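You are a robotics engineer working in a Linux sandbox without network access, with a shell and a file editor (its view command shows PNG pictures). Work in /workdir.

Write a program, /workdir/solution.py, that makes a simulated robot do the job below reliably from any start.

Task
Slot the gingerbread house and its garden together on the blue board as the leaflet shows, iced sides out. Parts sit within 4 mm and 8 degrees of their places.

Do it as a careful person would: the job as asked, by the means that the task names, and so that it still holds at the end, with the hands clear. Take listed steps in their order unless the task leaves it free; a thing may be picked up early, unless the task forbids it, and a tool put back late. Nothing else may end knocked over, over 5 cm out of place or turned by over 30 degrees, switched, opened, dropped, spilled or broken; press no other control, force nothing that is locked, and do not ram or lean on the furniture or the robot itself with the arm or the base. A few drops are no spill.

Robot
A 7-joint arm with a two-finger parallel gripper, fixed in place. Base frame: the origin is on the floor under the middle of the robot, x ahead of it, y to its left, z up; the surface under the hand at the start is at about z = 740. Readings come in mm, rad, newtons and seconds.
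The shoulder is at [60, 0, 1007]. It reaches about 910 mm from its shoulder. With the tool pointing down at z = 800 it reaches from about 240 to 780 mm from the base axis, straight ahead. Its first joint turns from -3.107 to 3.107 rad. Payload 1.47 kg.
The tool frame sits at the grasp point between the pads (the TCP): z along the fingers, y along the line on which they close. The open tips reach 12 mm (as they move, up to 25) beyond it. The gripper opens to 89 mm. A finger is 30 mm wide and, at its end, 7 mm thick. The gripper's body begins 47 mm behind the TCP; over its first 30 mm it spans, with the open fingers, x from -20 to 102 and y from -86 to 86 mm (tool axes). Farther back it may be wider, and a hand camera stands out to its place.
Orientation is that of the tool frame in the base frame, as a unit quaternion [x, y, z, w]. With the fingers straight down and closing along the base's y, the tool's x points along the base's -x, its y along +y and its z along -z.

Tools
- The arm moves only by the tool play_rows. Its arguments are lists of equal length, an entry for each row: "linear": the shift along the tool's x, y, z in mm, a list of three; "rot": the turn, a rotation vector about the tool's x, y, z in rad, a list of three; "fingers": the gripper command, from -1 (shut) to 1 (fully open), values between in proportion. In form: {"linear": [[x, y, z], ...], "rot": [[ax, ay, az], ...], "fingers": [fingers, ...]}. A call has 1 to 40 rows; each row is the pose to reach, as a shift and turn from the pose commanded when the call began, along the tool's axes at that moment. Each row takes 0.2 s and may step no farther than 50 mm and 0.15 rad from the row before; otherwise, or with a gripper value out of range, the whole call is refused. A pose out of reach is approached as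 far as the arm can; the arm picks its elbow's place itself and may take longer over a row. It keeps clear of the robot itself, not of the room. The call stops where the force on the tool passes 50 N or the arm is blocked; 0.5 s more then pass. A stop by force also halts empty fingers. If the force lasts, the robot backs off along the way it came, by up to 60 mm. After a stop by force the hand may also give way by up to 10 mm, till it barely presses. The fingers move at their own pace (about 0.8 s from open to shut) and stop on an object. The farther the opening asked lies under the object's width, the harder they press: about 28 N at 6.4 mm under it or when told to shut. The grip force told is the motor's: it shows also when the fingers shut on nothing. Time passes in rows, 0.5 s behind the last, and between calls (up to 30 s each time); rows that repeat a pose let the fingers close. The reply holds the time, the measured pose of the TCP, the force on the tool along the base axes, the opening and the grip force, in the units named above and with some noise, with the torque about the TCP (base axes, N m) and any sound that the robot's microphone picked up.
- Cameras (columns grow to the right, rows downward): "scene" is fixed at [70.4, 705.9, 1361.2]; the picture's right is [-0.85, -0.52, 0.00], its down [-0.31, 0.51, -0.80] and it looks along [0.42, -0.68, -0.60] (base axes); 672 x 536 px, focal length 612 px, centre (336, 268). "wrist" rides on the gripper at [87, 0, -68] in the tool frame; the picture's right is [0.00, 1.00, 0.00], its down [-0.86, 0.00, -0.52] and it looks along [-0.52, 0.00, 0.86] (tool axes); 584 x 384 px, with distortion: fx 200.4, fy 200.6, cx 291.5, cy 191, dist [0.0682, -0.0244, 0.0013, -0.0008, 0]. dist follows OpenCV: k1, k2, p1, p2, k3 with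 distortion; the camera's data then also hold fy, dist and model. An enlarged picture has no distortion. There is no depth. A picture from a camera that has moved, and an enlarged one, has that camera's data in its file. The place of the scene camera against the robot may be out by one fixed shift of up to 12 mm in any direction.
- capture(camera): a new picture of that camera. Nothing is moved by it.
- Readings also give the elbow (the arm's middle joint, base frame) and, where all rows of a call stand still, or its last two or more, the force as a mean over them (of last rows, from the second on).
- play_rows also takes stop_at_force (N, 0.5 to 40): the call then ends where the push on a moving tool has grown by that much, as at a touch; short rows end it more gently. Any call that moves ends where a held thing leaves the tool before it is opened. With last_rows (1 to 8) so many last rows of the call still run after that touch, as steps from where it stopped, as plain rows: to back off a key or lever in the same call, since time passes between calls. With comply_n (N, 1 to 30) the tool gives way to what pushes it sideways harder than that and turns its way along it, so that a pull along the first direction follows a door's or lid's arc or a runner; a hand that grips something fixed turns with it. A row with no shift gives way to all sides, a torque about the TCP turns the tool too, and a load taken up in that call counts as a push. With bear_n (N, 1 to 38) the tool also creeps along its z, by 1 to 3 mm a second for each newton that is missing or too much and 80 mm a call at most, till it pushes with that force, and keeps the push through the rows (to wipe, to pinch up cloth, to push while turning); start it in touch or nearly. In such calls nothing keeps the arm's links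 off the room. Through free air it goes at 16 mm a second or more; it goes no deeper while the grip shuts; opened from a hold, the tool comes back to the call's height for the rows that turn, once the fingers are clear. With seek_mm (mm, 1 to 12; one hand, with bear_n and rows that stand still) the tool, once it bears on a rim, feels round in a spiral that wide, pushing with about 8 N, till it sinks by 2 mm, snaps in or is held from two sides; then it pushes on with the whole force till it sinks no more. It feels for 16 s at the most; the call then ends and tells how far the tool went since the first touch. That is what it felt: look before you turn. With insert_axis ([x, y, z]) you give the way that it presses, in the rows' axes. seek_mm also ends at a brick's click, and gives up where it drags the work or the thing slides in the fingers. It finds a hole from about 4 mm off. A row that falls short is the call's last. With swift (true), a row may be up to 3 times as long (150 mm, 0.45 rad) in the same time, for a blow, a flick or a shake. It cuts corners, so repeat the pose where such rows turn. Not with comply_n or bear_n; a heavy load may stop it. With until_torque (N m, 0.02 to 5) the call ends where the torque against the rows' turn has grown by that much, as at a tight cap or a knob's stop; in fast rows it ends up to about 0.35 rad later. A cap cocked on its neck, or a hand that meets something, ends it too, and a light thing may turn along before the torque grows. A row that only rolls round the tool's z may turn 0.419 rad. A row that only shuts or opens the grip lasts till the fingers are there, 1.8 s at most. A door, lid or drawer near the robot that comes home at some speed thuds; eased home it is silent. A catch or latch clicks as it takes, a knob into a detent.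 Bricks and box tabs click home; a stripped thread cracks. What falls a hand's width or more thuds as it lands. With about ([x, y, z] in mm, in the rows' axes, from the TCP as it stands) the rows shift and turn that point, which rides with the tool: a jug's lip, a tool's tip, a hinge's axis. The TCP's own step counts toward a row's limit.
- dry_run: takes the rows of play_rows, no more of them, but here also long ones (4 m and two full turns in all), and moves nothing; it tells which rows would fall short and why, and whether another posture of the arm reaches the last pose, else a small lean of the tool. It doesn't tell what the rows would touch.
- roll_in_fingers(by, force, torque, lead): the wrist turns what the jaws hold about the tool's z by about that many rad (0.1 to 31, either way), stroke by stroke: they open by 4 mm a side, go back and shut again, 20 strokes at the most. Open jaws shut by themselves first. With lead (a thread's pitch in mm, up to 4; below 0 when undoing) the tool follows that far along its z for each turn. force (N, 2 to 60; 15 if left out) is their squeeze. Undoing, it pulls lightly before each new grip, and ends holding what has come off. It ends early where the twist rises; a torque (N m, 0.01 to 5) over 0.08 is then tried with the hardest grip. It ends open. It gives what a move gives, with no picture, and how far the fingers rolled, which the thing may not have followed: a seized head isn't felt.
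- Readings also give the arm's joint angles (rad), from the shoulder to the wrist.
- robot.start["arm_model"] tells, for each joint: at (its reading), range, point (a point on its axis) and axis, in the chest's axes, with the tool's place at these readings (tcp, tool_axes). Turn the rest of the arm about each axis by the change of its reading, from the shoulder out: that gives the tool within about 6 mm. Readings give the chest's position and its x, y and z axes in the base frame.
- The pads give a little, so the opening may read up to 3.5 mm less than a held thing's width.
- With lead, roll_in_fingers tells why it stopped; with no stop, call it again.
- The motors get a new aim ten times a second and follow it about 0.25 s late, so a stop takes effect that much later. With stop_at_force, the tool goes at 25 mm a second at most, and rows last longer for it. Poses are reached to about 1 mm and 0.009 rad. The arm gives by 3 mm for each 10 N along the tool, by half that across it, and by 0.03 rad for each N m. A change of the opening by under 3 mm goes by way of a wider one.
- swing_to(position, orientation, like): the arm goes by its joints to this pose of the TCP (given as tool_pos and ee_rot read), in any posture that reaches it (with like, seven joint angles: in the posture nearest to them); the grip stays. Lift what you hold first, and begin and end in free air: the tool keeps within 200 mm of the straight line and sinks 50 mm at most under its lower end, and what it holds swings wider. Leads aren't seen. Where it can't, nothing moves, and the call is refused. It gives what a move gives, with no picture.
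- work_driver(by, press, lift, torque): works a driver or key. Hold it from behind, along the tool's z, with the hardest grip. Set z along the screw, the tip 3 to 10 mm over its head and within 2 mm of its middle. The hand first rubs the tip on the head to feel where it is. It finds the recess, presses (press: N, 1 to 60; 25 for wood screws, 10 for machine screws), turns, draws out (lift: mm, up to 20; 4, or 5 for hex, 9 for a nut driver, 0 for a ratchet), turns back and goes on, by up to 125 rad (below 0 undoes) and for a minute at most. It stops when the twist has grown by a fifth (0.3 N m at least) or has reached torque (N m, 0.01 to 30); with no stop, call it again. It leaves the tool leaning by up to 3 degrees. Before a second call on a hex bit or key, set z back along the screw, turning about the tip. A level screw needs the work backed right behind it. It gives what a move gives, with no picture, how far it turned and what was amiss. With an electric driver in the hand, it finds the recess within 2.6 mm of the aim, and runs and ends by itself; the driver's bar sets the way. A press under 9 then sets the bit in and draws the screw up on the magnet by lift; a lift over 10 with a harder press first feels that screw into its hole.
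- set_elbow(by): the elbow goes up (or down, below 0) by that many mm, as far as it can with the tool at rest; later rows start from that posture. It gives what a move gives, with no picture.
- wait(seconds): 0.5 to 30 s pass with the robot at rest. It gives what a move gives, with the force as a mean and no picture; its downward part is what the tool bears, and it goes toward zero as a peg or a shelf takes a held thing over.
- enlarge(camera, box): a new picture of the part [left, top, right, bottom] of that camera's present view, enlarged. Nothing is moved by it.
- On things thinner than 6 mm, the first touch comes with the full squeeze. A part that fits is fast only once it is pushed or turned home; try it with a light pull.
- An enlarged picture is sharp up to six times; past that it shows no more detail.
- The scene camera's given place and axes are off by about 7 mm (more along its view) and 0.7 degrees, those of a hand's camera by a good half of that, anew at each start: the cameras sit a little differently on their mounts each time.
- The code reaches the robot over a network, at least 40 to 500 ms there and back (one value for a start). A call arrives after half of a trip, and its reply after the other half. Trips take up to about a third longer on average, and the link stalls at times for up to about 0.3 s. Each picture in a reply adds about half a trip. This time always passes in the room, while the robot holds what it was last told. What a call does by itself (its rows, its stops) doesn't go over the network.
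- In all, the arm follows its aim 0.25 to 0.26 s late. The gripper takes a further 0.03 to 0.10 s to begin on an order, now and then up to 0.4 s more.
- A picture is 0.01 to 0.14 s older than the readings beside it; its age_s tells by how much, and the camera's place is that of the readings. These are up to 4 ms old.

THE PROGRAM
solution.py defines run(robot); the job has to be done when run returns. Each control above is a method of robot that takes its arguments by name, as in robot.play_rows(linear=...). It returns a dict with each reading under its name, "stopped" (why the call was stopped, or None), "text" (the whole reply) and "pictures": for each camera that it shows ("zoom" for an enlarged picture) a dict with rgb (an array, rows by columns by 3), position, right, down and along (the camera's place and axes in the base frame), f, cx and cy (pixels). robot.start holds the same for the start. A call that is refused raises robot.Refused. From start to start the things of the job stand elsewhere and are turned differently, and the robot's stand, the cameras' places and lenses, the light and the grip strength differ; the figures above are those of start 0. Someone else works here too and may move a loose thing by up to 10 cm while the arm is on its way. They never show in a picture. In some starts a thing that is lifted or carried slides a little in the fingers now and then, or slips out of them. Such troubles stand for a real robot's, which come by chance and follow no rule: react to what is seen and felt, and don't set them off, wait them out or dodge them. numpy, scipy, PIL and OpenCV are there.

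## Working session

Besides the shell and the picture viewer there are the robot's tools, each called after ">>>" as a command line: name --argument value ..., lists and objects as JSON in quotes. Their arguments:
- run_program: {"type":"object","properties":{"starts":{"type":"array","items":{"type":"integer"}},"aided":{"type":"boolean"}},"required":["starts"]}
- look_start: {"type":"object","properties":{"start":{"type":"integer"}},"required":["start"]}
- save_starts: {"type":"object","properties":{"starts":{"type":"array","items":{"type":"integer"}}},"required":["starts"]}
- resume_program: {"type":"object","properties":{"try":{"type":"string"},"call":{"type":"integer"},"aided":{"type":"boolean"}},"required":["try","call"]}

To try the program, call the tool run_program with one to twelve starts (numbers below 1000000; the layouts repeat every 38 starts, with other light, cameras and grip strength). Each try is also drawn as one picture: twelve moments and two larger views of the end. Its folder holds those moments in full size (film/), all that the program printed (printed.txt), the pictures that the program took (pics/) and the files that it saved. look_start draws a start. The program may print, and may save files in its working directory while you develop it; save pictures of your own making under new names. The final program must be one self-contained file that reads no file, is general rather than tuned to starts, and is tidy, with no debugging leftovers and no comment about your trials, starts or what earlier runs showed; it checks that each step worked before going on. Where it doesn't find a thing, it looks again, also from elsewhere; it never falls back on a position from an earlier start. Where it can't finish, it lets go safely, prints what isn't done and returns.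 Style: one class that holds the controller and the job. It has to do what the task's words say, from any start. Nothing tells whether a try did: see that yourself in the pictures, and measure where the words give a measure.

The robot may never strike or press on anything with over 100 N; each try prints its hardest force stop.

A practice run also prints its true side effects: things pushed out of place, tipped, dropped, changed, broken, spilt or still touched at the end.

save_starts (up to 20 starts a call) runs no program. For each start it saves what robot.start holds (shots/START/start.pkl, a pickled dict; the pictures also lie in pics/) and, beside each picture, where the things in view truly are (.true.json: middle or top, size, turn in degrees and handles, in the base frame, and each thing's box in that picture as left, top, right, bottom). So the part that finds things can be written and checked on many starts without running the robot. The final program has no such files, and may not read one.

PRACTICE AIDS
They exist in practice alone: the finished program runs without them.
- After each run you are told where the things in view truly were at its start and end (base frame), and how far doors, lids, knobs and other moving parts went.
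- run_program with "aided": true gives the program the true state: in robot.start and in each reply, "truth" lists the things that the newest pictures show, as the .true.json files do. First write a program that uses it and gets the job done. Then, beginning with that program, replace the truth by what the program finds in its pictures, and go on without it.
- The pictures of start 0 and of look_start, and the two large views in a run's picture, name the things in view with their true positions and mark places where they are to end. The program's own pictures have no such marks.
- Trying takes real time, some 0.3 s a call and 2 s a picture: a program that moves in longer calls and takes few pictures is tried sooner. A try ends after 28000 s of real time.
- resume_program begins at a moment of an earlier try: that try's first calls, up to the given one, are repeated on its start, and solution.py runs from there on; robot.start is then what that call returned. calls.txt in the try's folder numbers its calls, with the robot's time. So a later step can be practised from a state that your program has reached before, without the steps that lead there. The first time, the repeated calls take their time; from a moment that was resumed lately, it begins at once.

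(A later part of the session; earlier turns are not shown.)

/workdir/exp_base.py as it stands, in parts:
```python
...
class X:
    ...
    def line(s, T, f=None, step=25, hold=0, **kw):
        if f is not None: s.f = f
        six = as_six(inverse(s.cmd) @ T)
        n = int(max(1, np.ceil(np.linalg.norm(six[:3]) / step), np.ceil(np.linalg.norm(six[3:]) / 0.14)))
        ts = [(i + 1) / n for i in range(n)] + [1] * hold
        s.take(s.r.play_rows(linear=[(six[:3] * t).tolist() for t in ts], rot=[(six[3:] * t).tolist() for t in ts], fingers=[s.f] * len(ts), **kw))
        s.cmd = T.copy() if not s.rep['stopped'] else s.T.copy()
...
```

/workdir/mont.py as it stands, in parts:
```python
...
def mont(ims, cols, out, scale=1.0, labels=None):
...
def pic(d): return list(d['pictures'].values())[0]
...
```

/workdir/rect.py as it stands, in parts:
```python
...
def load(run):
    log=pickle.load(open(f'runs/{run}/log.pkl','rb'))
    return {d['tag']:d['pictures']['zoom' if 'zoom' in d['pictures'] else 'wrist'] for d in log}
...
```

```bash
cd /workdir && ls && cat src/a_mesh.py
```

```text
b_all.py
base.py
board_x.pkl
devfit.py
exp_base.py
mont.py
pics
rect.py
runs
shapes_dev.py
sheet.py
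shots
solution.py
src
start0
t1.py
t2.py
t3.py
t4.py
t5.py
v
from collections import namedtuple
from types import SimpleNamespace

import cv2
import numpy as np
from scipy.spatial.transform import Rotation


# ---------------------------------------------------------------- poses (4 x 4 matrices, mm)

def pose(position=(0, 0, 0), rotation=None):
    matrix = np.eye(4)
    matrix[:3, 3] = position
    if rotation is not None:
        matrix[:3, :3] = rotation
    return matrix


def shift(x=0.0, y=0.0, z=0.0):
    return pose((x, y, z))


def turn(axis, degrees):
    return pose(rotation=Rotation.from_euler(axis, degrees, degrees=True).as_matrix())


def nudge(six):
    """The pose of a shift (mm) and a rotation vector (rad)."""
    return pose(six[:3], Rotation.from_rotvec(six[3:]).as_matrix())


def as_six(matrix):
    return np.r_[matrix[:3, 3], Rotation.from_matrix(matrix[:3, :3]).as_rotvec()]


def inverse(matrix):
    return pose(-matrix[:3, :3].T @ matrix[:3, 3], matrix[:3, :3].T)


def apply(matrix, points):
    return np.asarray(points, float) @ matrix[:3, :3].T + matrix[:3, 3]


def unit(vectors):
    return vectors / np.maximum(np.linalg.norm(vectors, axis=-1, keepdims=True), 1e-12)


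def heading(matrix):
    """The turn of a pose's x axis about the vertical, in degrees."""
    return np.degrees(np.arctan2(matrix[1, 0], matrix[0, 0]))


def gap_between(a, b):
    """Distance (mm) and angle (degrees) between two poses."""
    six = as_six(inverse(a) @ b)
    return np.linalg.norm(six[:3]), np.degrees(np.linalg.norm(six[3:]))


# ---------------------------------------------------------------- solids

TABLE, BLUE, WHITE, WOOD, BISCUIT, GREEN, RED, BLACK = range(8)

# triangles with their colours; edges with the normals of the two faces that meet there
Mesh = namedtuple("Mesh", "triangles colours edges flanks")


def triangulate(ring):
    """Cuts a flat polygon into triangles by clipping its ears."""
    normal = np.cross(ring, np.roll(ring, -1, axis=0)).sum(axis=0)
    left, triangles = list(range(len(ring))), []
    while len(left) > 3:
        for k in range(len(left)):
            ear = [left[k - 1], left[k], left[(k + 1) % len(left)]]
            corners, others = ring[ear], ring[[i for i in left if i not in ear]]
            sides = np.roll(corners, -1, axis=0) - corners
            inside = (np.cross(sides[:, None], others - corners[:, None]) @ normal >= 0).all(axis=0)
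            if np.cross(sides[0], sides[1]) @ normal > 0 and not inside.any():
                break
        triangles.append(ear)
        del left[k]
    return triangles + [left]


def loft(rings, colour, closed=True):
    """The solid through flat rings of equally many corners, each anticlockwise seen from the next one."""
    rings = np.asarray(rings, float)
    count, size = rings.shape[:2]
    points = rings.reshape(-1, 3)
    faces = [[r * size + i, r * size + (i + 1) % size, (r + 1) * size + (i + 1) % size, (r + 1) * size + i]
             for r in range(count - 1) for i in range(size)]
    if closed:
        faces += [list(range(size))[::-1], list(range((count - 1) * size, count * size))]
    triangles, flanks = [], {}
    for face in faces:
        ring = points[face]
        normal = unit(np.cross(ring, np.roll(ring, -1, axis=0)).sum(axis=0))
        triangles += [ring[t] for t in (triangulate(ring) if len(face) > 4 else ([0, 1, 2], [0, 2, 3]))]
        for a, b in zip(face, face[1:] + face[:1]):
            flanks.setdefault((min(a, b), max(a, b)), []).append(normal)
    return Mesh(np.array(triangles), np.full(len(triangles), colour), points[np.array(list(flanks))],
                np.array([(normals[0], normals[-1] * (1 if len(normals) > 1 else -1)) for normals in flanks.values()]))


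def join(meshes):
    return Mesh(*(np.concatenate(fields) for fields in zip(*meshes)))


def moved(mesh, matrix):
    return Mesh(apply(matrix, mesh.triangles), mesh.colours, apply(matrix, mesh.edges), mesh.flanks @ matrix[:3, :3].T)


def block(x, y, length, width, foot, top, colour, bevel=0.0):
    """An upright box with its middle at x, y and a bevel round its top."""
    def ring(inset, z):
        return [(x + sx * (length / 2 - inset), y + sy * (width / 2 - inset), z)
                for sx, sy in ((-1, -1), (1, -1), (1, 1), (-1, 1))]
    return loft([ring(0, foot), ring(0, top - bevel)] + ([ring(bevel, top)] if bevel else []), colour)


def lathe(profile, colour, x=0.0, y=0.0, sides=16, closed=True):
    """A turned solid from (radius, height) pairs."""
    angles = (np.arange(sides) + 0.5) * 2 * np.pi / sides
    return loft([np.c_[x + r * np.cos(angles), y + r * np.sin(angles), np.full(sides, z)] for r, z in profile],
                colour, closed)


def plate(half_outline, colour, thickness=7.0):
    """An upright plate from the right half of its outline (x, z), given from the foot up. Its iced face looks to -y."""
    outline = list(half_outline) + [(-x, z) for x, z in half_outline[::-1] if x]
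    return loft([[(x, y, z) for x, z in outline] for y in (thickness / 2, -thickness / 2)], colour)


def cast(mesh, origin, rays):
    """What rays from one point meet first: distance (in ray lengths), colour and face normal."""
    corners = (mesh.triangles - origin).astype(np.float32)
    normals = np.cross(corners[:, 1] - corners[:, 0], corners[:, 2] - corners[:, 0])
    heights = (normals * corners[:, 0]).sum(axis=1)
    facing = heights < 0
    corners, normals, heights, colours = corners[facing], normals[facing], heights[facing], mesh.colours[facing]
    distance, colour, normal = np.full(len(rays), np.inf), np.full(len(rays), TABLE), np.zeros((len(rays), 3))
    rays = rays.astype(np.float32)
    within = np.ones((len(rays), len(corners)), bool)
    for k in range(3):
        within &= rays @ np.cross(corners[:, k], corners[:, k - 1]).T >= 0
    ray, face = np.nonzero(within)
    reach = heights[face] / np.minimum((rays[ray] * normals[face]).sum(axis=1), -1e-9)
    order = np.argsort(-reach)
    ray, face = ray[order], face[order]
    distance[ray], colour[ray], normal[ray] = reach[order], colours[face], unit(normals[face])
    return distance, colour, normal
```

```bash
cd /workdir && cat src/b_kit.py src/c_kin.py exp_base.py
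```

```text
# ---------------------------------------------------------------- the kit

SLOPE = 35.0                      # of the roof, degrees
PEG = np.array([37.6, 77.7])      # foot of a gable's peg (x, z)
BALL_RADIUS, STICK_LENGTH = 11.3, 56.0      # the length is taken from the ball's middle


def gable_outline():
    up, out = (np.array([-np.cos(np.radians(SLOPE)), np.sin(np.radians(SLOPE))]),
               np.array([np.sin(np.radians(SLOPE)), np.cos(np.radians(SLOPE))]))
    peg = [tuple(PEG + a * up + b * out) for a, b in
           ((-4.6, 0), (-4.6, 10), (-2.8, 13.5), (2.8, 13.5), (4.6, 10), (4.6, 0))]
    return [(34, 0), (35.5, 3), (35.5, 35), (44.5, 35), (44.5, 3), (46, 0), (60, 0), (60, 62),
            *peg, (6, 99.8), (4.4, 96.5), (4.4, 86)]


def board_mesh():
    parts = [block(0, 0, 260, 190, -12, 0, BLUE, 2.5)]
    rails = [(-30, -33.3, 42, 5)]
    for s in (-1, 1):
        rails += [(-30 + s * 18.4, -27.8, 5, 6), (76, -66 + s * 6.5, 56, 5), (76 + s * 39.3, -66, 5, 12),
                  (86 + s * 33.3, 35, 5, 12)]
        for t in (-1, 1):
            rails += [(-30 + s * 40 + t * 6.5, 22, 5, 54), (-30 + s * 40, 22 + t * 61.3, 12, 5),
                      (86 + s * 16.5, 35 + t * 6.5, 15, 5)]
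        parts.append(lathe([(9, 0), (7, 16), (4.1, 16), (3, 14), (3, 0)], WHITE, -30 + s * 36, -68, closed=False))
    return join(parts + [block(*rail, 0, 12, WHITE, 2) for rail in rails])


def rack_mesh(slots, sockets=()):
    rails = [block(x, y + s * 7.2, length, 5, 0, 12, WOOD, 2) for _, x, y, length in slots for s in (-1, 1)]
    return join([block(0, 0, 150, 220, -10, 0, WOOD, 2), *rails,
                 *(lathe([(9, 0), (7, 16)], WOOD, x, y) for x, y in sockets)])


def roof_mesh():
    outline = [(0, -60), (38, -60), (38, 60), (0, 60), (0, 45.3), (5.9, 45.3), (5.9, 34.7), (0, 34.7),
               (0, -34.7), (5.9, -34.7), (5.9, -45.3), (0, -45.3)]
    half = loft([[(x, y, z) for x, y in outline] for z in (0, 7)], BISCUIT)
    return join([half, moved(half, turn("z", 180)), lathe([(10.5, 7), (10.3, 19.2), (7.6, 24.2), (3, 26)], RED)])


def lollipop_mesh():
    """The ball's middle is the origin and the stick points along -z."""
    ball = [(BALL_RADIUS * np.sin(t), -BALL_RADIUS * np.cos(t)) for t in np.radians(np.arange(10, 180, 16))]
    return join([lathe([(2.5, -STICK_LENGTH), (2.5, -9)], WHITE, sides=12), lathe(ball, RED, sides=20)])


TREE_SIDE = [(30, 0), (30, 14), (21, 30), (26, 30), (15, 52), (20, 52)]

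# What stands in the racks: (kind, x, y, length of the rails).
SLOTS = {
    "wall rack": [("wall", 0, -90, 54), ("wall", 0, -33, 54), ("gable", 0, 27.5, 54), ("gable", 0, 88, 54)],
    "garden rack": [("door", -53, -90, 24), ("fence", 30, -90, 52), ("ridge", 0, -33, 52),
                    ("short tree", -40, 27, 44), ("tall tree", 40, 27, 44)],
}

MESHES = {
    "board": board_mesh(),
    "wall rack": rack_mesh(SLOTS["wall rack"]),
    "garden rack": rack_mesh(SLOTS["garden rack"], [(-36, 85), (36, 85)]),
    "wall": plate([(58, 0), (58, 68), (46, 68), (44.5, 65), (44.5, 34), (35.5, 34), (35.5, 65), (34, 68)], BISCUIT),
    "gable": plate(gable_outline(), BISCUIT),
    "ridge": plate([(34, 0), (35.4, 3.5), (35.4, 6), (44.6, 6), (44.6, 3.5), (46, 0), (54, 0), (54, 36), (12, 36),
                    (12, 60), (15, 60), (15, 68)], BISCUIT),
    "door": plate([(15, 0), *((15 * np.cos(t), 35 + 15 * np.sin(t)) for t in np.radians(np.arange(0, 90, 15))),
                   (0, 50)], RED),
    "fence": plate([(36, 0), (36, 30), (27, 40), (18, 30), (9, 40), (0, 30)], BISCUIT),
    "short tree": plate([*TREE_SIDE, (15, 60), (6, 60), (4.4, 57), (4.4, 30)], GREEN),
    "tall tree": plate([(4.4, 31), (4.4, 3), (6, 0), *TREE_SIDE, (0, 84)], GREEN),
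    "roof": roof_mesh(),
    "lollipop": lollipop_mesh(),
}


# ---------------------------------------------------------------- the arm's kinematics

def forward(model, joints):
    """For n joint vectors: the tool's poses (n, 4, 4) and each joint's point and axis (n, 7, 3)."""
    joints = np.atleast_2d(joints)
    rotation, offset = np.tile(np.eye(3), (len(joints), 1, 1)), np.zeros((len(joints), 3))
    points, axes = [], []
    for k in range(7):
        points.append(rotation @ model.points[k] + offset)
        axes.append(rotation @ model.axes[k])
        angle = (joints[:, k] - model.at[k])[:, None, None]
        skew = np.cross(np.eye(3), model.axes[k])
        rotation = rotation @ (np.eye(3) + np.sin(angle) * skew + (1 - np.cos(angle)) * (skew @ skew))
        offset = points[-1] - rotation @ model.points[k]
    tools = np.tile(np.eye(4), (len(joints), 1, 1))
    tools[:, :3, :3], tools[:, :3, 3] = rotation @ model.tool[:3, :3], rotation @ model.tool[:3, 3] + offset
    return tools, np.stack(points, axis=1), np.stack(axes, axis=1)


def solve_joints(model, goals, joints, steps=40):
    """Joint vectors for n tool poses, near the given ones and off the joints' ends, and how far each falls short (mm)."""
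    joints, lever = np.array(joints, float), 300.0
    low, high = model.range.T
    for step in range(steps + 1):
        tools, points, axes = forward(model, joints)
        twist = Rotation.from_matrix(goals[:, :3, :3] @ tools[:, :3, :3].transpose(0, 2, 1)).as_rotvec()
        error = np.c_[(goals[:, :3, 3] - tools[:, :3, 3]) / lever, twist]
        if step == steps:
            return joints, np.linalg.norm(error, axis=1) * lever
        jacobian = np.concatenate([np.cross(axes, tools[:, None, :3, 3] - points) / lever, axes], axis=2)
        wish = 0.6 * (np.clip(joints, low + 0.45, high - 0.45) - joints)
        wish[:, [2, 4]] -= 0.08 * joints[:, [2, 4]]
        wish *= step < steps - 6
        rest = error - np.einsum("nk,nki->ni", wish, jacobian)
        gram = jacobian.transpose(0, 2, 1) @ jacobian + 1e-3 * np.eye(6)
        change = wish + (jacobian @ np.linalg.solve(gram, rest[..., None]))[..., 0]
        change /= np.maximum(1, np.abs(change).max(axis=1, keepdims=True) / 0.4)
        joints = np.clip(joints + change, low + 0.03, high - 0.03)


def arm_model(start):
    given, chest = start["arm_model"], pose(start["chest position"], np.array(start["chest axes"]).T)
    return SimpleNamespace(at=np.array(given["at"]), range=np.array(given["range"]),
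                           points=apply(chest, given["point"]), axes=unit(np.array(given["axis"]) @ chest[:3, :3].T),
                           tool=chest @ pose(given["tcp"], Rotation.from_matrix(np.array(given["tool_axes"]).T).as_matrix()))

import pickle
DOWN = turn('y', 180)
CAM = pose([86.6, 0, -68.4], np.array([[0, 1, 0], [-0.8553, 0, -0.518], [-0.518, 0, 0.8553]]).T)
class X:
    def __init__(s, robot):
        s.r = robot; s.log = []; s.f = 1.0; s.model = arm_model(robot.start); s.take(robot.start); s.cmd = s.T.copy()
    def take(s, rep):
        s.rep = rep
        if 'tool_pos' in rep:
            s.T = pose(rep['tool_pos'], Rotation.from_quat(rep['ee_rot']).as_matrix()); s.q = np.array(rep['joint angles'])
        return rep
    def keep(s, tag, rep):
        d = dict(rep); d.update(tag=tag, p=s.T[:3, 3].copy(), R=s.T[:3, :3].copy(), q=s.q.copy(), width=s.rep.get('grip_width')); s.log.append(d); return rep
    def ik(s, T):
        az = np.arctan2(T[1, 3], T[0, 3] - 60)
        seeds = np.array([[az + a, 0.2, -a, 1.8, 0, 1.2, j] for a in (0, -.6, .6) for j in (-2.3, 0, 2.3)])
        q, e = solve_joints(s.model, np.tile(T, (len(seeds), 1, 1)), seeds)
        c = e + np.abs(q[:, 2]) + 3 * np.maximum(0, np.abs(q[:, 6]) - 2.7)
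        return q[c.argmin()], e[c.argmin()]
    def swing(s, T, say=True):
        q, e = s.ik(T); t = s.rep['time']
        s.take(s.r.swing_to(position=T[:3, 3].tolist(), orientation=Rotation.from_matrix(T[:3, :3]).as_quat().tolist(), like=q.tolist()))
        s.cmd = T.copy()
        if say: print('swing', T[:3, 3].round(), 'ik', q.round(2), round(e, 1), 'dq', (s.q - q).round(2), s.err(), 'dt %.1f' % (s.rep['time'] - t), s.rep['stopped'])
    def err(s):
        e = as_six(inverse(s.cmd) @ s.T); return f'err {e[:3].round(1)} {np.degrees(e[3:]).round(2)}'
    def line(s, T, f=None, step=25, hold=0, **kw):
        if f is not None: s.f = f
        six = as_six(inverse(s.cmd) @ T)
        n = int(max(1, np.ceil(np.linalg.norm(six[:3]) / step), np.ceil(np.linalg.norm(six[3:]) / 0.14)))
        ts = [(i + 1) / n for i in range(n)] + [1] * hold
        s.take(s.r.play_rows(linear=[(six[:3] * t).tolist() for t in ts], rot=[(six[3:] * t).tolist() for t in ts], fingers=[s.f] * len(ts), **kw))
        s.cmd = T.copy() if not s.rep['stopped'] else s.T.copy()
    def zoom_at(s, tag, P, half):
        q = apply(inverse(s.T @ CAM), P); u, v = 291.5 + 200.4 * q[0] / q[2], 191 + 200.6 * q[1] / q[2]
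        h = 200.4 * half / q[2]; w = h * 584 / 384
        return s.keep(tag, s.r.enlarge(camera='wrist', box=[int(b) for b in (max(0, u - w), max(0, v - h), min(584, u + w), min(384, v + h))]))
    def zoom_scene(s, tag, P, half):
        pc = s.r.start['pictures']['scene']; d = np.asarray(P) - pc['position']; z = d @ pc['along']
        u, v = pc['cx'] + pc['f'] * (d @ pc['right']) / z, pc['cy'] + pc['f'] * (d @ pc['down']) / z
        h = pc['f'] * half / z; w = h * 672 / 536
        return s.keep(tag, s.r.enlarge(camera='scene', box=[int(b) for b in (max(0, u - w), max(0, v - h), min(672, u + w), min(536, v + h))]))
    def save(s): pickle.dump(s.log, open('log.pkl', 'wb'))
def view(P, dist, yaw, pitch):
    R = turn('z', yaw) @ turn('y', pitch) @ DOWN
    return shift(*(np.asarray(P) - dist * (R @ CAM)[:3, 2] - (R @ CAM)[:3, 3])) @ R
```

```bash
cd /workdir && cat devfit.py mont.py; cat solution.py | tail -60; ls runs runs/011_start3
```

```text
"""shape + pose + hand-eye fitting (development only)"""
import pickle, sys, time
from shapes_dev import *
from scipy.ndimage import gaussian_filter1d
np.set_printoptions(precision=3, suppress=True, linewidth=160)
PAL=np.array([[0,0,0],[-.28,.14,0],[0,0,.2],[.17,-.33,-.1],[.6,-.6,-.5],[-.6,-.5,-.5],[1.2,.1,-.6],[0,0,-1.2]])
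def feat(rgb):
    l=np.log(rgb.astype(np.float32)+10); return np.dstack([l[...,0]-l[...,1],l[...,2]-l[...,1],l.mean(2)])
def loadv(run,tags=None):
    out={}
    for d in pickle.load(open(f'runs/{run}/log.pkl','rb')):
        if 'zoom' in d['pictures'] and (tags is None or d['tag'] in tags):
            pc=d['pictures']['zoom']
            R=Rotation.from_matrix(np.array([pc['right'],pc['down'],pc['along']]).T).as_matrix()
            out[d['tag']]=SimpleNamespace(tag=d['tag'],pc=pc,rgb=pc['rgb'],F=feat(pc['rgb']),cam=pose(pc['position'],R),f=pc['f'],c=np.array([pc['cx'],pc['cy']]),tool=pose(d['p'],d['R']))
    return out
def project(v,cam,P,fs=0):
    q=apply(inverse(cam),P); return v.c+v.f*(1+fs)*q[...,:2]/q[...,2:],q[...,2]
def samples(v,cam,mesh,world,spacing=7):
    o=cam[:3,3]; E=mesh.edges
    s=((E[:,:1]-o)*mesh.flanks).sum(2)<0
    crease=(mesh.flanks[:,0]*mesh.flanks[:,1]).sum(1)<0.6
    cand=np.nonzero((s[:,0]!=s[:,1])|(s.all(1)&crease))[0]
    uv,z=project(v,cam,E[cand]); ok=(z>20).all(1); cand,uv=cand[ok],uv[ok]
    L=np.linalg.norm(uv[:,1]-uv[:,0],axis=1); n=np.where(L>4,np.clip(L//spacing,1,200),0).astype(int)
    k=np.repeat(np.arange(len(cand)),n); t=(np.arange(n.sum())-np.repeat(np.cumsum(n)-n,n)+.5)/n[k]
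    P=E[cand[k],0]*(1-t[:,None])+E[cand[k],1]*t[:,None]
    d=unit(uv[k,1]-uv[k,0]); nrm=np.c_[-d[:,1],d[:,0]]
    px,z=project(v,cam,P); H,W=v.F.shape[:2]
    ok=(px>3).all(1)&(px<[W-4,H-4]).all(1)
    e,t,px,z,nrm=cand[k][ok],t[ok],px[ok],z[ok],nrm[ok]
    def ray(p): return np.c_[(p-v.c)/v.f,np.ones(len(p))]@cam[:3,:3].T
    d0,_,_=cast(world,o,ray(px))
    da,ca,na=cast(world,o,ray(px-1.5*nrm)); db,cb,nb=cast(world,o,ray(px+1.5*nrm))
    vis=(d0>z-0.7)&(ca!=BLACK)&(cb!=BLACK)&((ca!=cb)|((na*nb).sum(1)<0.6))
    return e[vis],t[vis],px[vis],nrm[vis],ca[vis],cb[vis],z[vis]
def search(v,px,nrm,ca,cb,reach,sigma=1.0):
    o=np.arange(-reach-3,reach+4)
    tan=np.c_[nrm[:,1],-nrm[:,0]]
    prof=0
    for a in (-1.5,0,1.5):
        g=(px[:,None]+o[None,:,None]*nrm[:,None]+a*tan[:,None]).astype(np.float32)
        prof=prof+cv2.remap(v.F,g[...,0],g[...,1],cv2.INTER_LINEAR,borderMode=cv2.BORDER_REPLICATE)/3
    G=gaussian_filter1d(prof,sigma,axis=1,order=1,mode='nearest')
    w=np.array([1,1,.35]); dv=unit((PAL[cb]-PAL[ca])*w)
    r=np.where((ca==cb)[:,None],np.abs(G[...,2])*.35,(G*w*dv[:,None]).sum(2))
    rr=r*np.exp(-0.5*(o/(reach*0.9))**2)
    pk=(r[:,1:-1]>=r[:,:-2])&(r[:,1:-1]>=r[:,2:])
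    i=np.where(pk,rr[:,1:-1],-1)[:,2:-2].argmax(1)+3; ar=np.arange(len(px))
    a,b,c=r[ar,i-1],r[ar,i],r[ar,i+1]
    off=o[i]+np.clip(0.5*(a-c)/np.minimum(a-2*b+c,-1e-9),-1,1)
    return off,np.where(pk[ar,i-1],b,0)
def fingers(v,w=89):
    return moved(join([block(0,s*(w/2+10),36,26,-70,17,BLACK) for s in (-1,1)]),v.tool)
def fit(views,build,x0,sig,reaches=(14,10,6,4,3,3),other=None,verbose=True,samew=0.3):
    """x: dict of params; build(x)->mesh in world; cam params c0..c5, fs"""
    x=dict(x0); keys=[k for k in x if sig.get(k,sig['*'])>0]
    def cams(x,v): return v.cam@nudge([x[f'c{i}'] for i in range(6)])
    for reach in reaches:
        mesh=build(x); S=[]
        for v in views:
            cam=cams(x,v); world=join([mesh,fingers(v)]+([other] if other else []))
            e,t,px,nrm,ca,cb,z=samples(v,cam,mesh,world)
            if len(e)==0: continue
            off,st=search(v,px,nrm,ca,cb,reach)
            w=np.clip(st/0.02,0,1)*np.where(ca==cb,samew,1)*(st>0.006)
            S.append((v,e,t,px+off[:,None]*nrm,nrm,w,ca,cb))
        def res(x,mesh):
            out=[]
            for v,e,t,q,nrm,w,*_ in S:
                P=mesh.edges[e,0]*(1-t[:,None])+mesh.edges[e,1]*t[:,None]
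                out.append(((project(v,cams(x,v),P,x.get('fs',0))[0]+[x.get('du',0),x.get('dv',0)]-q)*nrm).sum(1))
            return np.concatenate(out)
        W=np.concatenate([s[5] for s in S]); r0=res(x,mesh); J=[]
        for k in keys:
            h=1e-5 if k in('c3','c4','c5','fs') else 1e-3
            y=dict(x); y[k]+=h
            J.append((res(y,mesh if (k[0]=='c' and k[1:].isdigit()) or k in('fs','du','dv') else build(y))-r0)/h)
        J=np.array(J).T; pw=np.array([1/sig.get(k,sig['*'])**2 for k in keys]); dx0=np.array([x[k]-x0[k] for k in keys]); d=np.zeros(len(keys))
        for it in range(8):
            r=r0+J@d; sc=max(0.7,reach/3*0.8**it); w=W/(1+(r/sc)**2)/sc**2*0.3
            Hs=J.T@(J*w[:,None])+np.diag(pw); d=-np.linalg.solve(Hs,J.T@(w*r0)+pw*dx0)
        for k,dd in zip(keys,d): x[k]+=dd
        r=r0+J@d
        if verbose: print(reach,len(r),'med',np.median(np.abs(r[W>0.2])).round(3),'inl',np.mean(np.abs(r[W>.2])<1.5).round(2))
    sd=np.sqrt(np.diag(np.linalg.inv(Hs)))
    return x,dict(zip(keys,sd)),S
def draw(v,x,mesh,other=None,s=2):
    cam=v.cam@nudge([x[f'c{i}'] for i in range(6)])
    e,t,px,nrm,ca,cb,z=samples(v,cam,mesh,join([mesh,fingers(v)]+([other] if other else [])),3)
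    px=v.c+(px-v.c)*(1+x.get('fs',0))+[x.get('du',0),x.get('dv',0)]
    im=cv2.resize(v.rgb[:,:,::-1],None,fx=s,fy=s,interpolation=cv2.INTER_CUBIC)
    for p,a,b in zip(px,ca,cb): cv2.circle(im,tuple(((p+.5)*s-.5).round().astype(int)),1,(0,255,255) if a!=b else (255,0,255),-1)
    return im
import sys, pickle, cv2, numpy as np
def mont(ims, cols, out, scale=1.0, labels=None):
    H=max(i.shape[0] for i in ims);W=max(i.shape[1] for i in ims)
    rows=(len(ims)+cols-1)//cols
    sh=np.zeros((H*rows,W*cols,3),np.uint8)
    for j,im in enumerate(ims):
        im=im.copy()
        if labels: cv2.putText(im,str(labels[j]),(5,20),0,0.6,(0,255,255),2)
        sh[j//cols*H:j//cols*H+im.shape[0],j%cols*W:j%cols*W+im.shape[1]]=im
    if scale!=1: sh=cv2.resize(sh,None,fx=scale,fy=scale,interpolation=cv2.INTER_AREA if scale<1 else cv2.INTER_CUBIC)
    cv2.imwrite(out,sh,[cv2.IMWRITE_JPEG_QUALITY,92])
def pic(d): return list(d['pictures'].values())[0]
if __name__=='__main__':
    log=pickle.load(open(sys.argv[1]+'/log.pkl','rb'))
    cols=int(sys.argv[2]); scale=float(sys.argv[3]); tags=sys.argv[4:]
    sel=[d for d in log if d.get('pictures') and (not tags or d['tag'] in tags)]
    mont([pic(d)['rgb'][:,:,::-1] for d in sel],cols,'v/a.jpg',scale,[d['tag'] for d in sel])
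CAM = pose([86.6, 0, -68.4], np.array([[0, 1, 0], [-0.8553, 0, -0.518], [-0.518, 0, 0.8553]]).T)
class X:
    def __init__(s, robot):
        s.r = robot; s.log = []; s.f = 1.0; s.model = arm_model(robot.start); s.take(robot.start); s.cmd = s.T.copy()
    def take(s, rep):
        s.rep = rep
        if 'tool_pos' in rep:
            s.T = pose(rep['tool_pos'], Rotation.from_quat(rep['ee_rot']).as_matrix()); s.q = np.array(rep['joint angles'])
        return rep
    def keep(s, tag, rep):
        d = dict(rep); d.update(tag=tag, p=s.T[:3, 3].copy(), R=s.T[:3, :3].copy(), q=s.q.copy(), width=s.rep.get('grip_width')); s.log.append(d); return rep
    def ik(s, T):
        az = np.arctan2(T[1, 3], T[0, 3] - 60)
        seeds = np.array([[az + a, 0.2, -a, 1.8, 0, 1.2, j] for a in (0, -.6, .6) for j in (-2.3, 0, 2.3)])
        q, e = solve_joints(s.model, np.tile(T, (len(seeds), 1, 1)), seeds)
        c = e + np.abs(q[:, 2]) + 3 * np.maximum(0, np.abs(q[:, 6]) - 2.7)
        return q[c.argmin()], e[c.argmin()]
    def swing(s, T, say=True):
        q, e = s.ik(T); t = s.rep['time']
        s.take(s.r.swing_to(position=T[:3, 3].tolist(), orientation=Rotation.from_matrix(T[:3, :3]).as_quat().tolist(), like=q.tolist()))
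        s.cmd = T.copy()
        if say: print('swing', T[:3, 3].round(), 'ik', q.round(2), round(e, 1), 'dq', (s.q - q).round(2), s.err(), 'dt %.1f' % (s.rep['time'] - t), s.rep['stopped'])
    def err(s):
        e = as_six(inverse(s.cmd) @ s.T); return f'err {e[:3].round(1)} {np.degrees(e[3:]).round(2)}'
    def line(s, T, f=None, step=25, hold=0, **kw):
        if f is not None: s.f = f
        six = as_six(inverse(s.cmd) @ T)
        n = int(max(1, np.ceil(np.linalg.norm(six[:3]) / step), np.ceil(np.linalg.norm(six[3:]) / 0.14)))
        ts = [(i + 1) / n for i in range(n)] + [1] * hold
        s.take(s.r.play_rows(linear=[(six[:3] * t).tolist() for t in ts], rot=[(six[3:] * t).tolist() for t in ts], fingers=[s.f] * len(ts), **kw))
        s.cmd = T.copy() if not s.rep['stopped'] else s.T.copy()
    def zoom_at(s, tag, P, half):
        q = apply(inverse(s.T @ CAM), P); u, v = 291.5 + 200.4 * q[0] / q[2], 191 + 200.6 * q[1] / q[2]
        h = 200.4 * half / q[2]; w = h * 584 / 384
        return s.keep(tag, s.r.enlarge(camera='wrist', box=[int(b) for b in (max(0, u - w), max(0, v - h), min(584, u + w), min(384, v + h))]))
    def zoom_scene(s, tag, P, half):
        pc = s.r.start['pictures']['scene']; d = np.asarray(P) - pc['position']; z = d @ pc['along']
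        u, v = pc['cx'] + pc['f'] * (d @ pc['right']) / z, pc['cy'] + pc['f'] * (d @ pc['down']) / z
        h = pc['f'] * half / z; w = h * 672 / 536
        return s.keep(tag, s.r.enlarge(camera='scene', box=[int(b) for b in (max(0, u - w), max(0, v - h), min(672, u + w), min(536, v + h))]))
    def save(s): pickle.dump(s.log, open('log.pkl', 'wb'))
def view(P, dist, yaw, pitch):
    R = turn('z', yaw) @ turn('y', pitch) @ DOWN
    return shift(*(np.asarray(P) - dist * (R @ CAM)[:3, 2] - (R @ CAM)[:3, 3])) @ R

def run(robot):
    np.set_printoptions(suppress=True, linewidth=200)
    a = X(robot); a.keep('start', robot.start)
    for i, az in enumerate((36, 0, -36) if a.T[1, 3] > 0 else (-36, 0, 36)):
        R = turn('z', az - 180) @ turn('y', 43) @ DOWN
        c = apply(shift(60) @ turn('z', az), [430, 0, 1180])
        a.swing(shift(*(c - (R @ CAM)[:3, 3])) @ R, say=False)
        a.take(robot.wait(seconds=0.5))
        a.keep(f'o{az}', robot.enlarge(camera='wrist', box=[0, 0, 584, 384]))
    B = np.array([t['centre'] for d in a.log for t in d['truth'] if t['name'] == 'house board'][0])
    for k, (off, dist, yaw, pitch) in enumerate((((0, 0, 0), 300, -180, 40), ((0, 0, 0), 320, -270, 0), ((0, 0, 0), 320, -180, 0), ((0, 0, 0), 320, -90, 0))):
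        a.swing(view(B + off, dist, yaw, pitch), say=False)
        a.take(robot.wait(seconds=0.5))
        a.zoom_at(f'b{k}', B, 105)
    a.save()
runs:
002_start1
004_start4
005_start4
006_start0
007_start4
008_start4
009_start16
010_start14
010_start3
011_start14
011_start18
011_start22
011_start29
011_start3
011_start8

runs/011_start3:
calls.txt
film
film.png
log.pkl
pics
printed.txt
solution.py
```

```bash
cd /workdir && python3 - <<'E'
import pickle, cv2
from mont import *
ims=[];lab=[]
for s in (3,14,8):
    log=pickle.load(open(f'runs/011_start{s}/log.pkl','rb'))
    for t in ('o36','o0','o-36'):
        d=[d for d in log if d['tag']==t][0]
        ims.append(pic(d)['rgb'][:,:,::-1]); lab.append(f'{s} {t}')
mont(ims,3,'v/a.jpg',1.0,lab)
E
```

```text
(no output)
```

View /workdir/v/a.jpg

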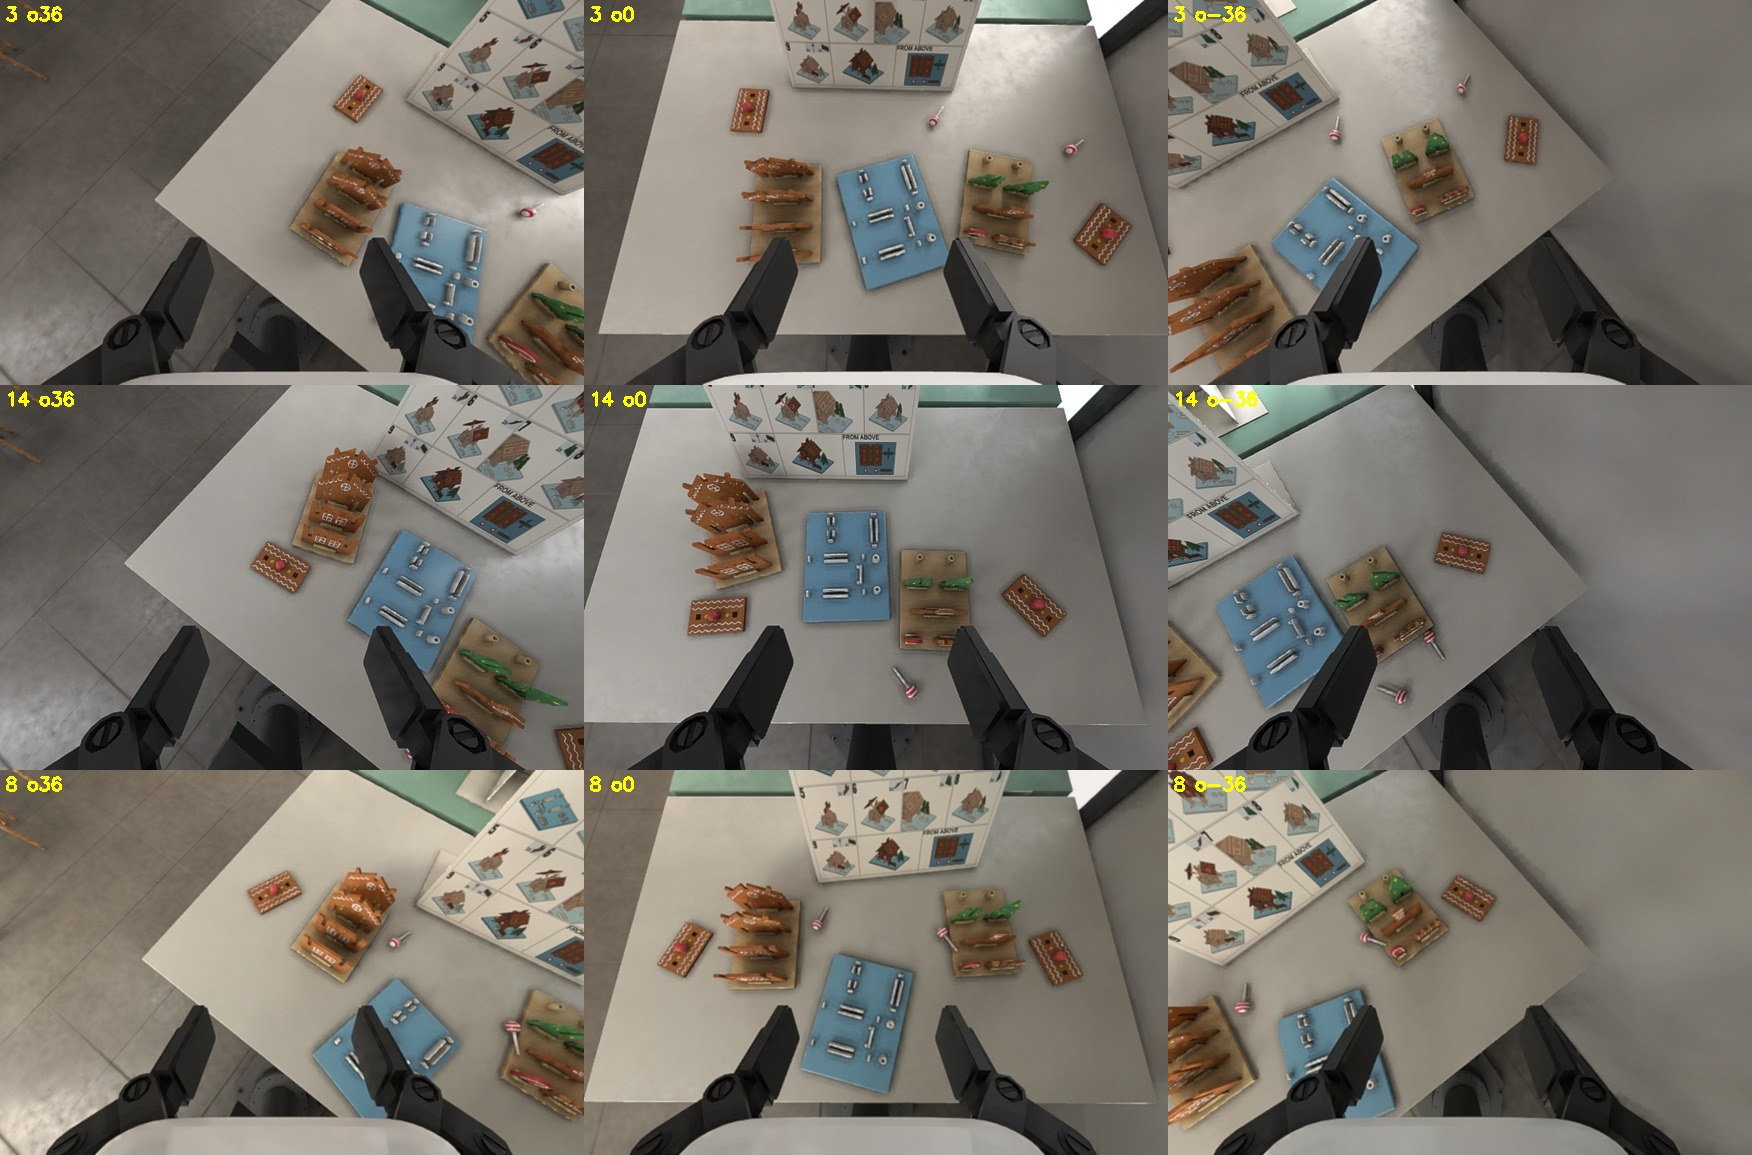

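View /workdir/start0/pics/000_scene.png

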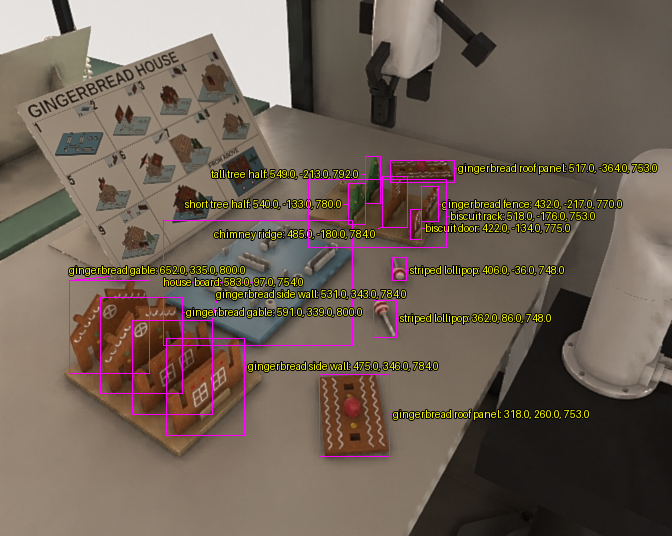

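```bash
cd /workdir && python3 - <<'E'
import pickle, numpy as np, cv2
from b_all import *
np.set_printoptions(precision=2,suppress=True,linewidth=200)
from mont import *
plots=[]
for s in (3,14,8,22,18):
    log=pickle.load(open(f'runs/011_start{s}/log.pkl','rb'))
    for t in ('o0','b0'):
        d=[d for d in log if d['tag']==t][0]
        rgb=pic(d)['rgb']
        l=np.log(cv2.GaussianBlur(rgb.astype(np.float32),(0,0),0.7)+10)
        F=np.dstack([l[...,0]-l[...,1],l[...,2]-l[...,1]])
        sel=rgb.max(2)>60
        w=np.median(F[sel],axis=0); print(s,t,w)
        im=np.zeros((360,360,3),np.uint8)
        p=((F[sel]-(w if t=='o0' else 0))*[150,-150]+[130,130]).astype(int).clip(0,359)
        im[p[:,1],p[:,0]]=np.clip(rgb[sel][:,::-1]*1.3,0,255)
        for k in np.arange(-0.8,1.6,0.2):
            cv2.line(im,(int(130+150*k),126),(int(130+150*k),134),(255,255,255));cv2.line(im,(126,int(130+150*k)),(134,int(130+150*k)),(255,255,255))
        plots.append(im)
mont(plots[0::2]+plots[1::2],5,'v/a.jpg')
log=pickle.load(open(f'runs/011_start3/log.pkl','rb'))
for t in log[2]['truth']: print(t)
print(log[0].keys()); print(pic(log[2]).keys())
E
```

```text
3 o0 [ 0.05 -0.07]
3 b0 [-0.25  0.11]
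14 o0 [ 0.02 -0.04]
14 b0 [-0.28  0.14]
8 o0 [ 0.05 -0.1 ]
8 b0 [-0.26  0.08]
22 o0 [ 0.05 -0.06]
22 b0 [-0.24  0.12]
18 o0 [ 0.06 -0.07]
18 b0 [-0.23  0.1 ]
{'name': 'house board', 'centre': [528.0, -48.0, 754.0], 'size': [260.0, 190.0, 28.0], 'yaw': 17.0, 'tilt': 0, 'foot_top_z': [740.0, 768.0]}
{'name': 'gingerbread side wall', 'centre': [448.0, 182.0, 784.0], 'size': [116.0, 7.0, 68.0], 'yaw': -87.0, 'tilt': 0, 'foot_top_z': [750.0, 818.0]}
{'name': 'gingerbread gable', 'centre': [565.0, 188.0, 800.0], 'size': [120.0, 7.0, 100.0], 'yaw': -87.0, 'tilt': 0, 'foot_top_z': [750.0, 850.0]}
{'name': 'gingerbread roof panel', 'centre': [800.0, 307.0, 753.0], 'size': [76.0, 120.0, 26.0], 'yaw': 87.0, 'tilt': 0, 'foot_top_z': [740.0, 766.0]}
{'name': 'striped lollipop', 'centre': [707.0, -505.0, 748.0], 'size': [23.0, 23.0, 68.0], 'yaw': -148.0, 'tilt': 81, 'foot_top_z': [731.0, 765.0]}
{'name': 'gingerbread side wall', 'centre': [505.0, 185.0, 784.0], 'size': [116.0, 7.0, 68.0], 'yaw': -87.0, 'tilt': 0, 'foot_top_z': [750.0, 818.0]}
{'name': 'gingerbread gable', 'centre': [626.0, 191.0, 800.0], 'size': [120.0, 7.0, 100.0], 'yaw': -87.0, 'tilt': 0, 'foot_top_z': [750.0, 850.0]}
{'name': 'gingerbread roof panel', 'centre': [496.0, -525.0, 753.0], 'size': [76.0, 120.0, 26.0], 'yaw': 46.0, 'tilt': 0, 'foot_top_z': [740.0, 766.0]}
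{'name': 'striped lollipop', 'centre': [788.0, -170.0, 748.0], 'size': [23.0, 23.0, 68.0], 'yaw': -122.0, 'tilt': 81, 'foot_top_z': [731.0, 765.0]}
{'name': 'chimney ridge', 'centre': [540.0, -285.0, 784.0], 'size': [108.0, 7.0, 68.0], 'yaw': -102.0, 'tilt': 0, 'foot_top_z': [750.0, 818.0]}
{'name': 'biscuit door', 'centre': [495.0, -221.0, 775.0], 'size': [30.0, 7.0, 50.0], 'yaw': -102.0, 'tilt': 0, 'foot_top_z': [750.0, 800.0]}
{'name': 'gingerbread fence', 'centre': [478.0, -302.0, 770.0], 'size': [72.0, 7.0, 40.0], 'yaw': -102.0, 'tilt': 0, 'foot_top_z': [750.0, 790.0]}
{'name': 'short tree half', 'centre': [607.0, -258.0, 780.0], 'size': [60.0, 7.0, 60.0], 'yaw': -102.0, 'tilt': 0, 'foot_top_z': [750.0, 810.0]}
{'name': 'tall tree half', 'centre': [590.0, -337.0, 792.0], 'size': [60.0, 7.0, 84.0], 'yaw': -102.0, 'tilt': 0, 'foot_top_z': [750.0, 834.0]}
{'name': 'biscuit rack', 'centre': [538.0, 187.0, 751.0], 'size': [150.0, 220.0, 22.0], 'yaw': -87.0, 'tilt': 0, 'foot_top_z': [740.0, 762.0]}
{'name': 'biscuit rack', 'centre': [572.0, -292.0, 753.0], 'size': [150.0, 220.0, 26.0], 'yaw': -102.0, 'tilt': 0, 'foot_top_z': [740.0, 766.0]}
dict_keys(['stopped', 'text', 'time', 'tool_pos', 'ee_rot', 'ft_force', 'torque', 'grip_width', 'gripper_force', 'joint angles', 'elbow', 'chest position', 'chest axes', 'truth', 'pictures', 'arm_model', 'tag', 'p', 'R', 'q', 'width'])
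dict_keys(['position', 'right', 'down', 'along', 'f', 'cx', 'cy', 'age_s', 'rgb'])
```

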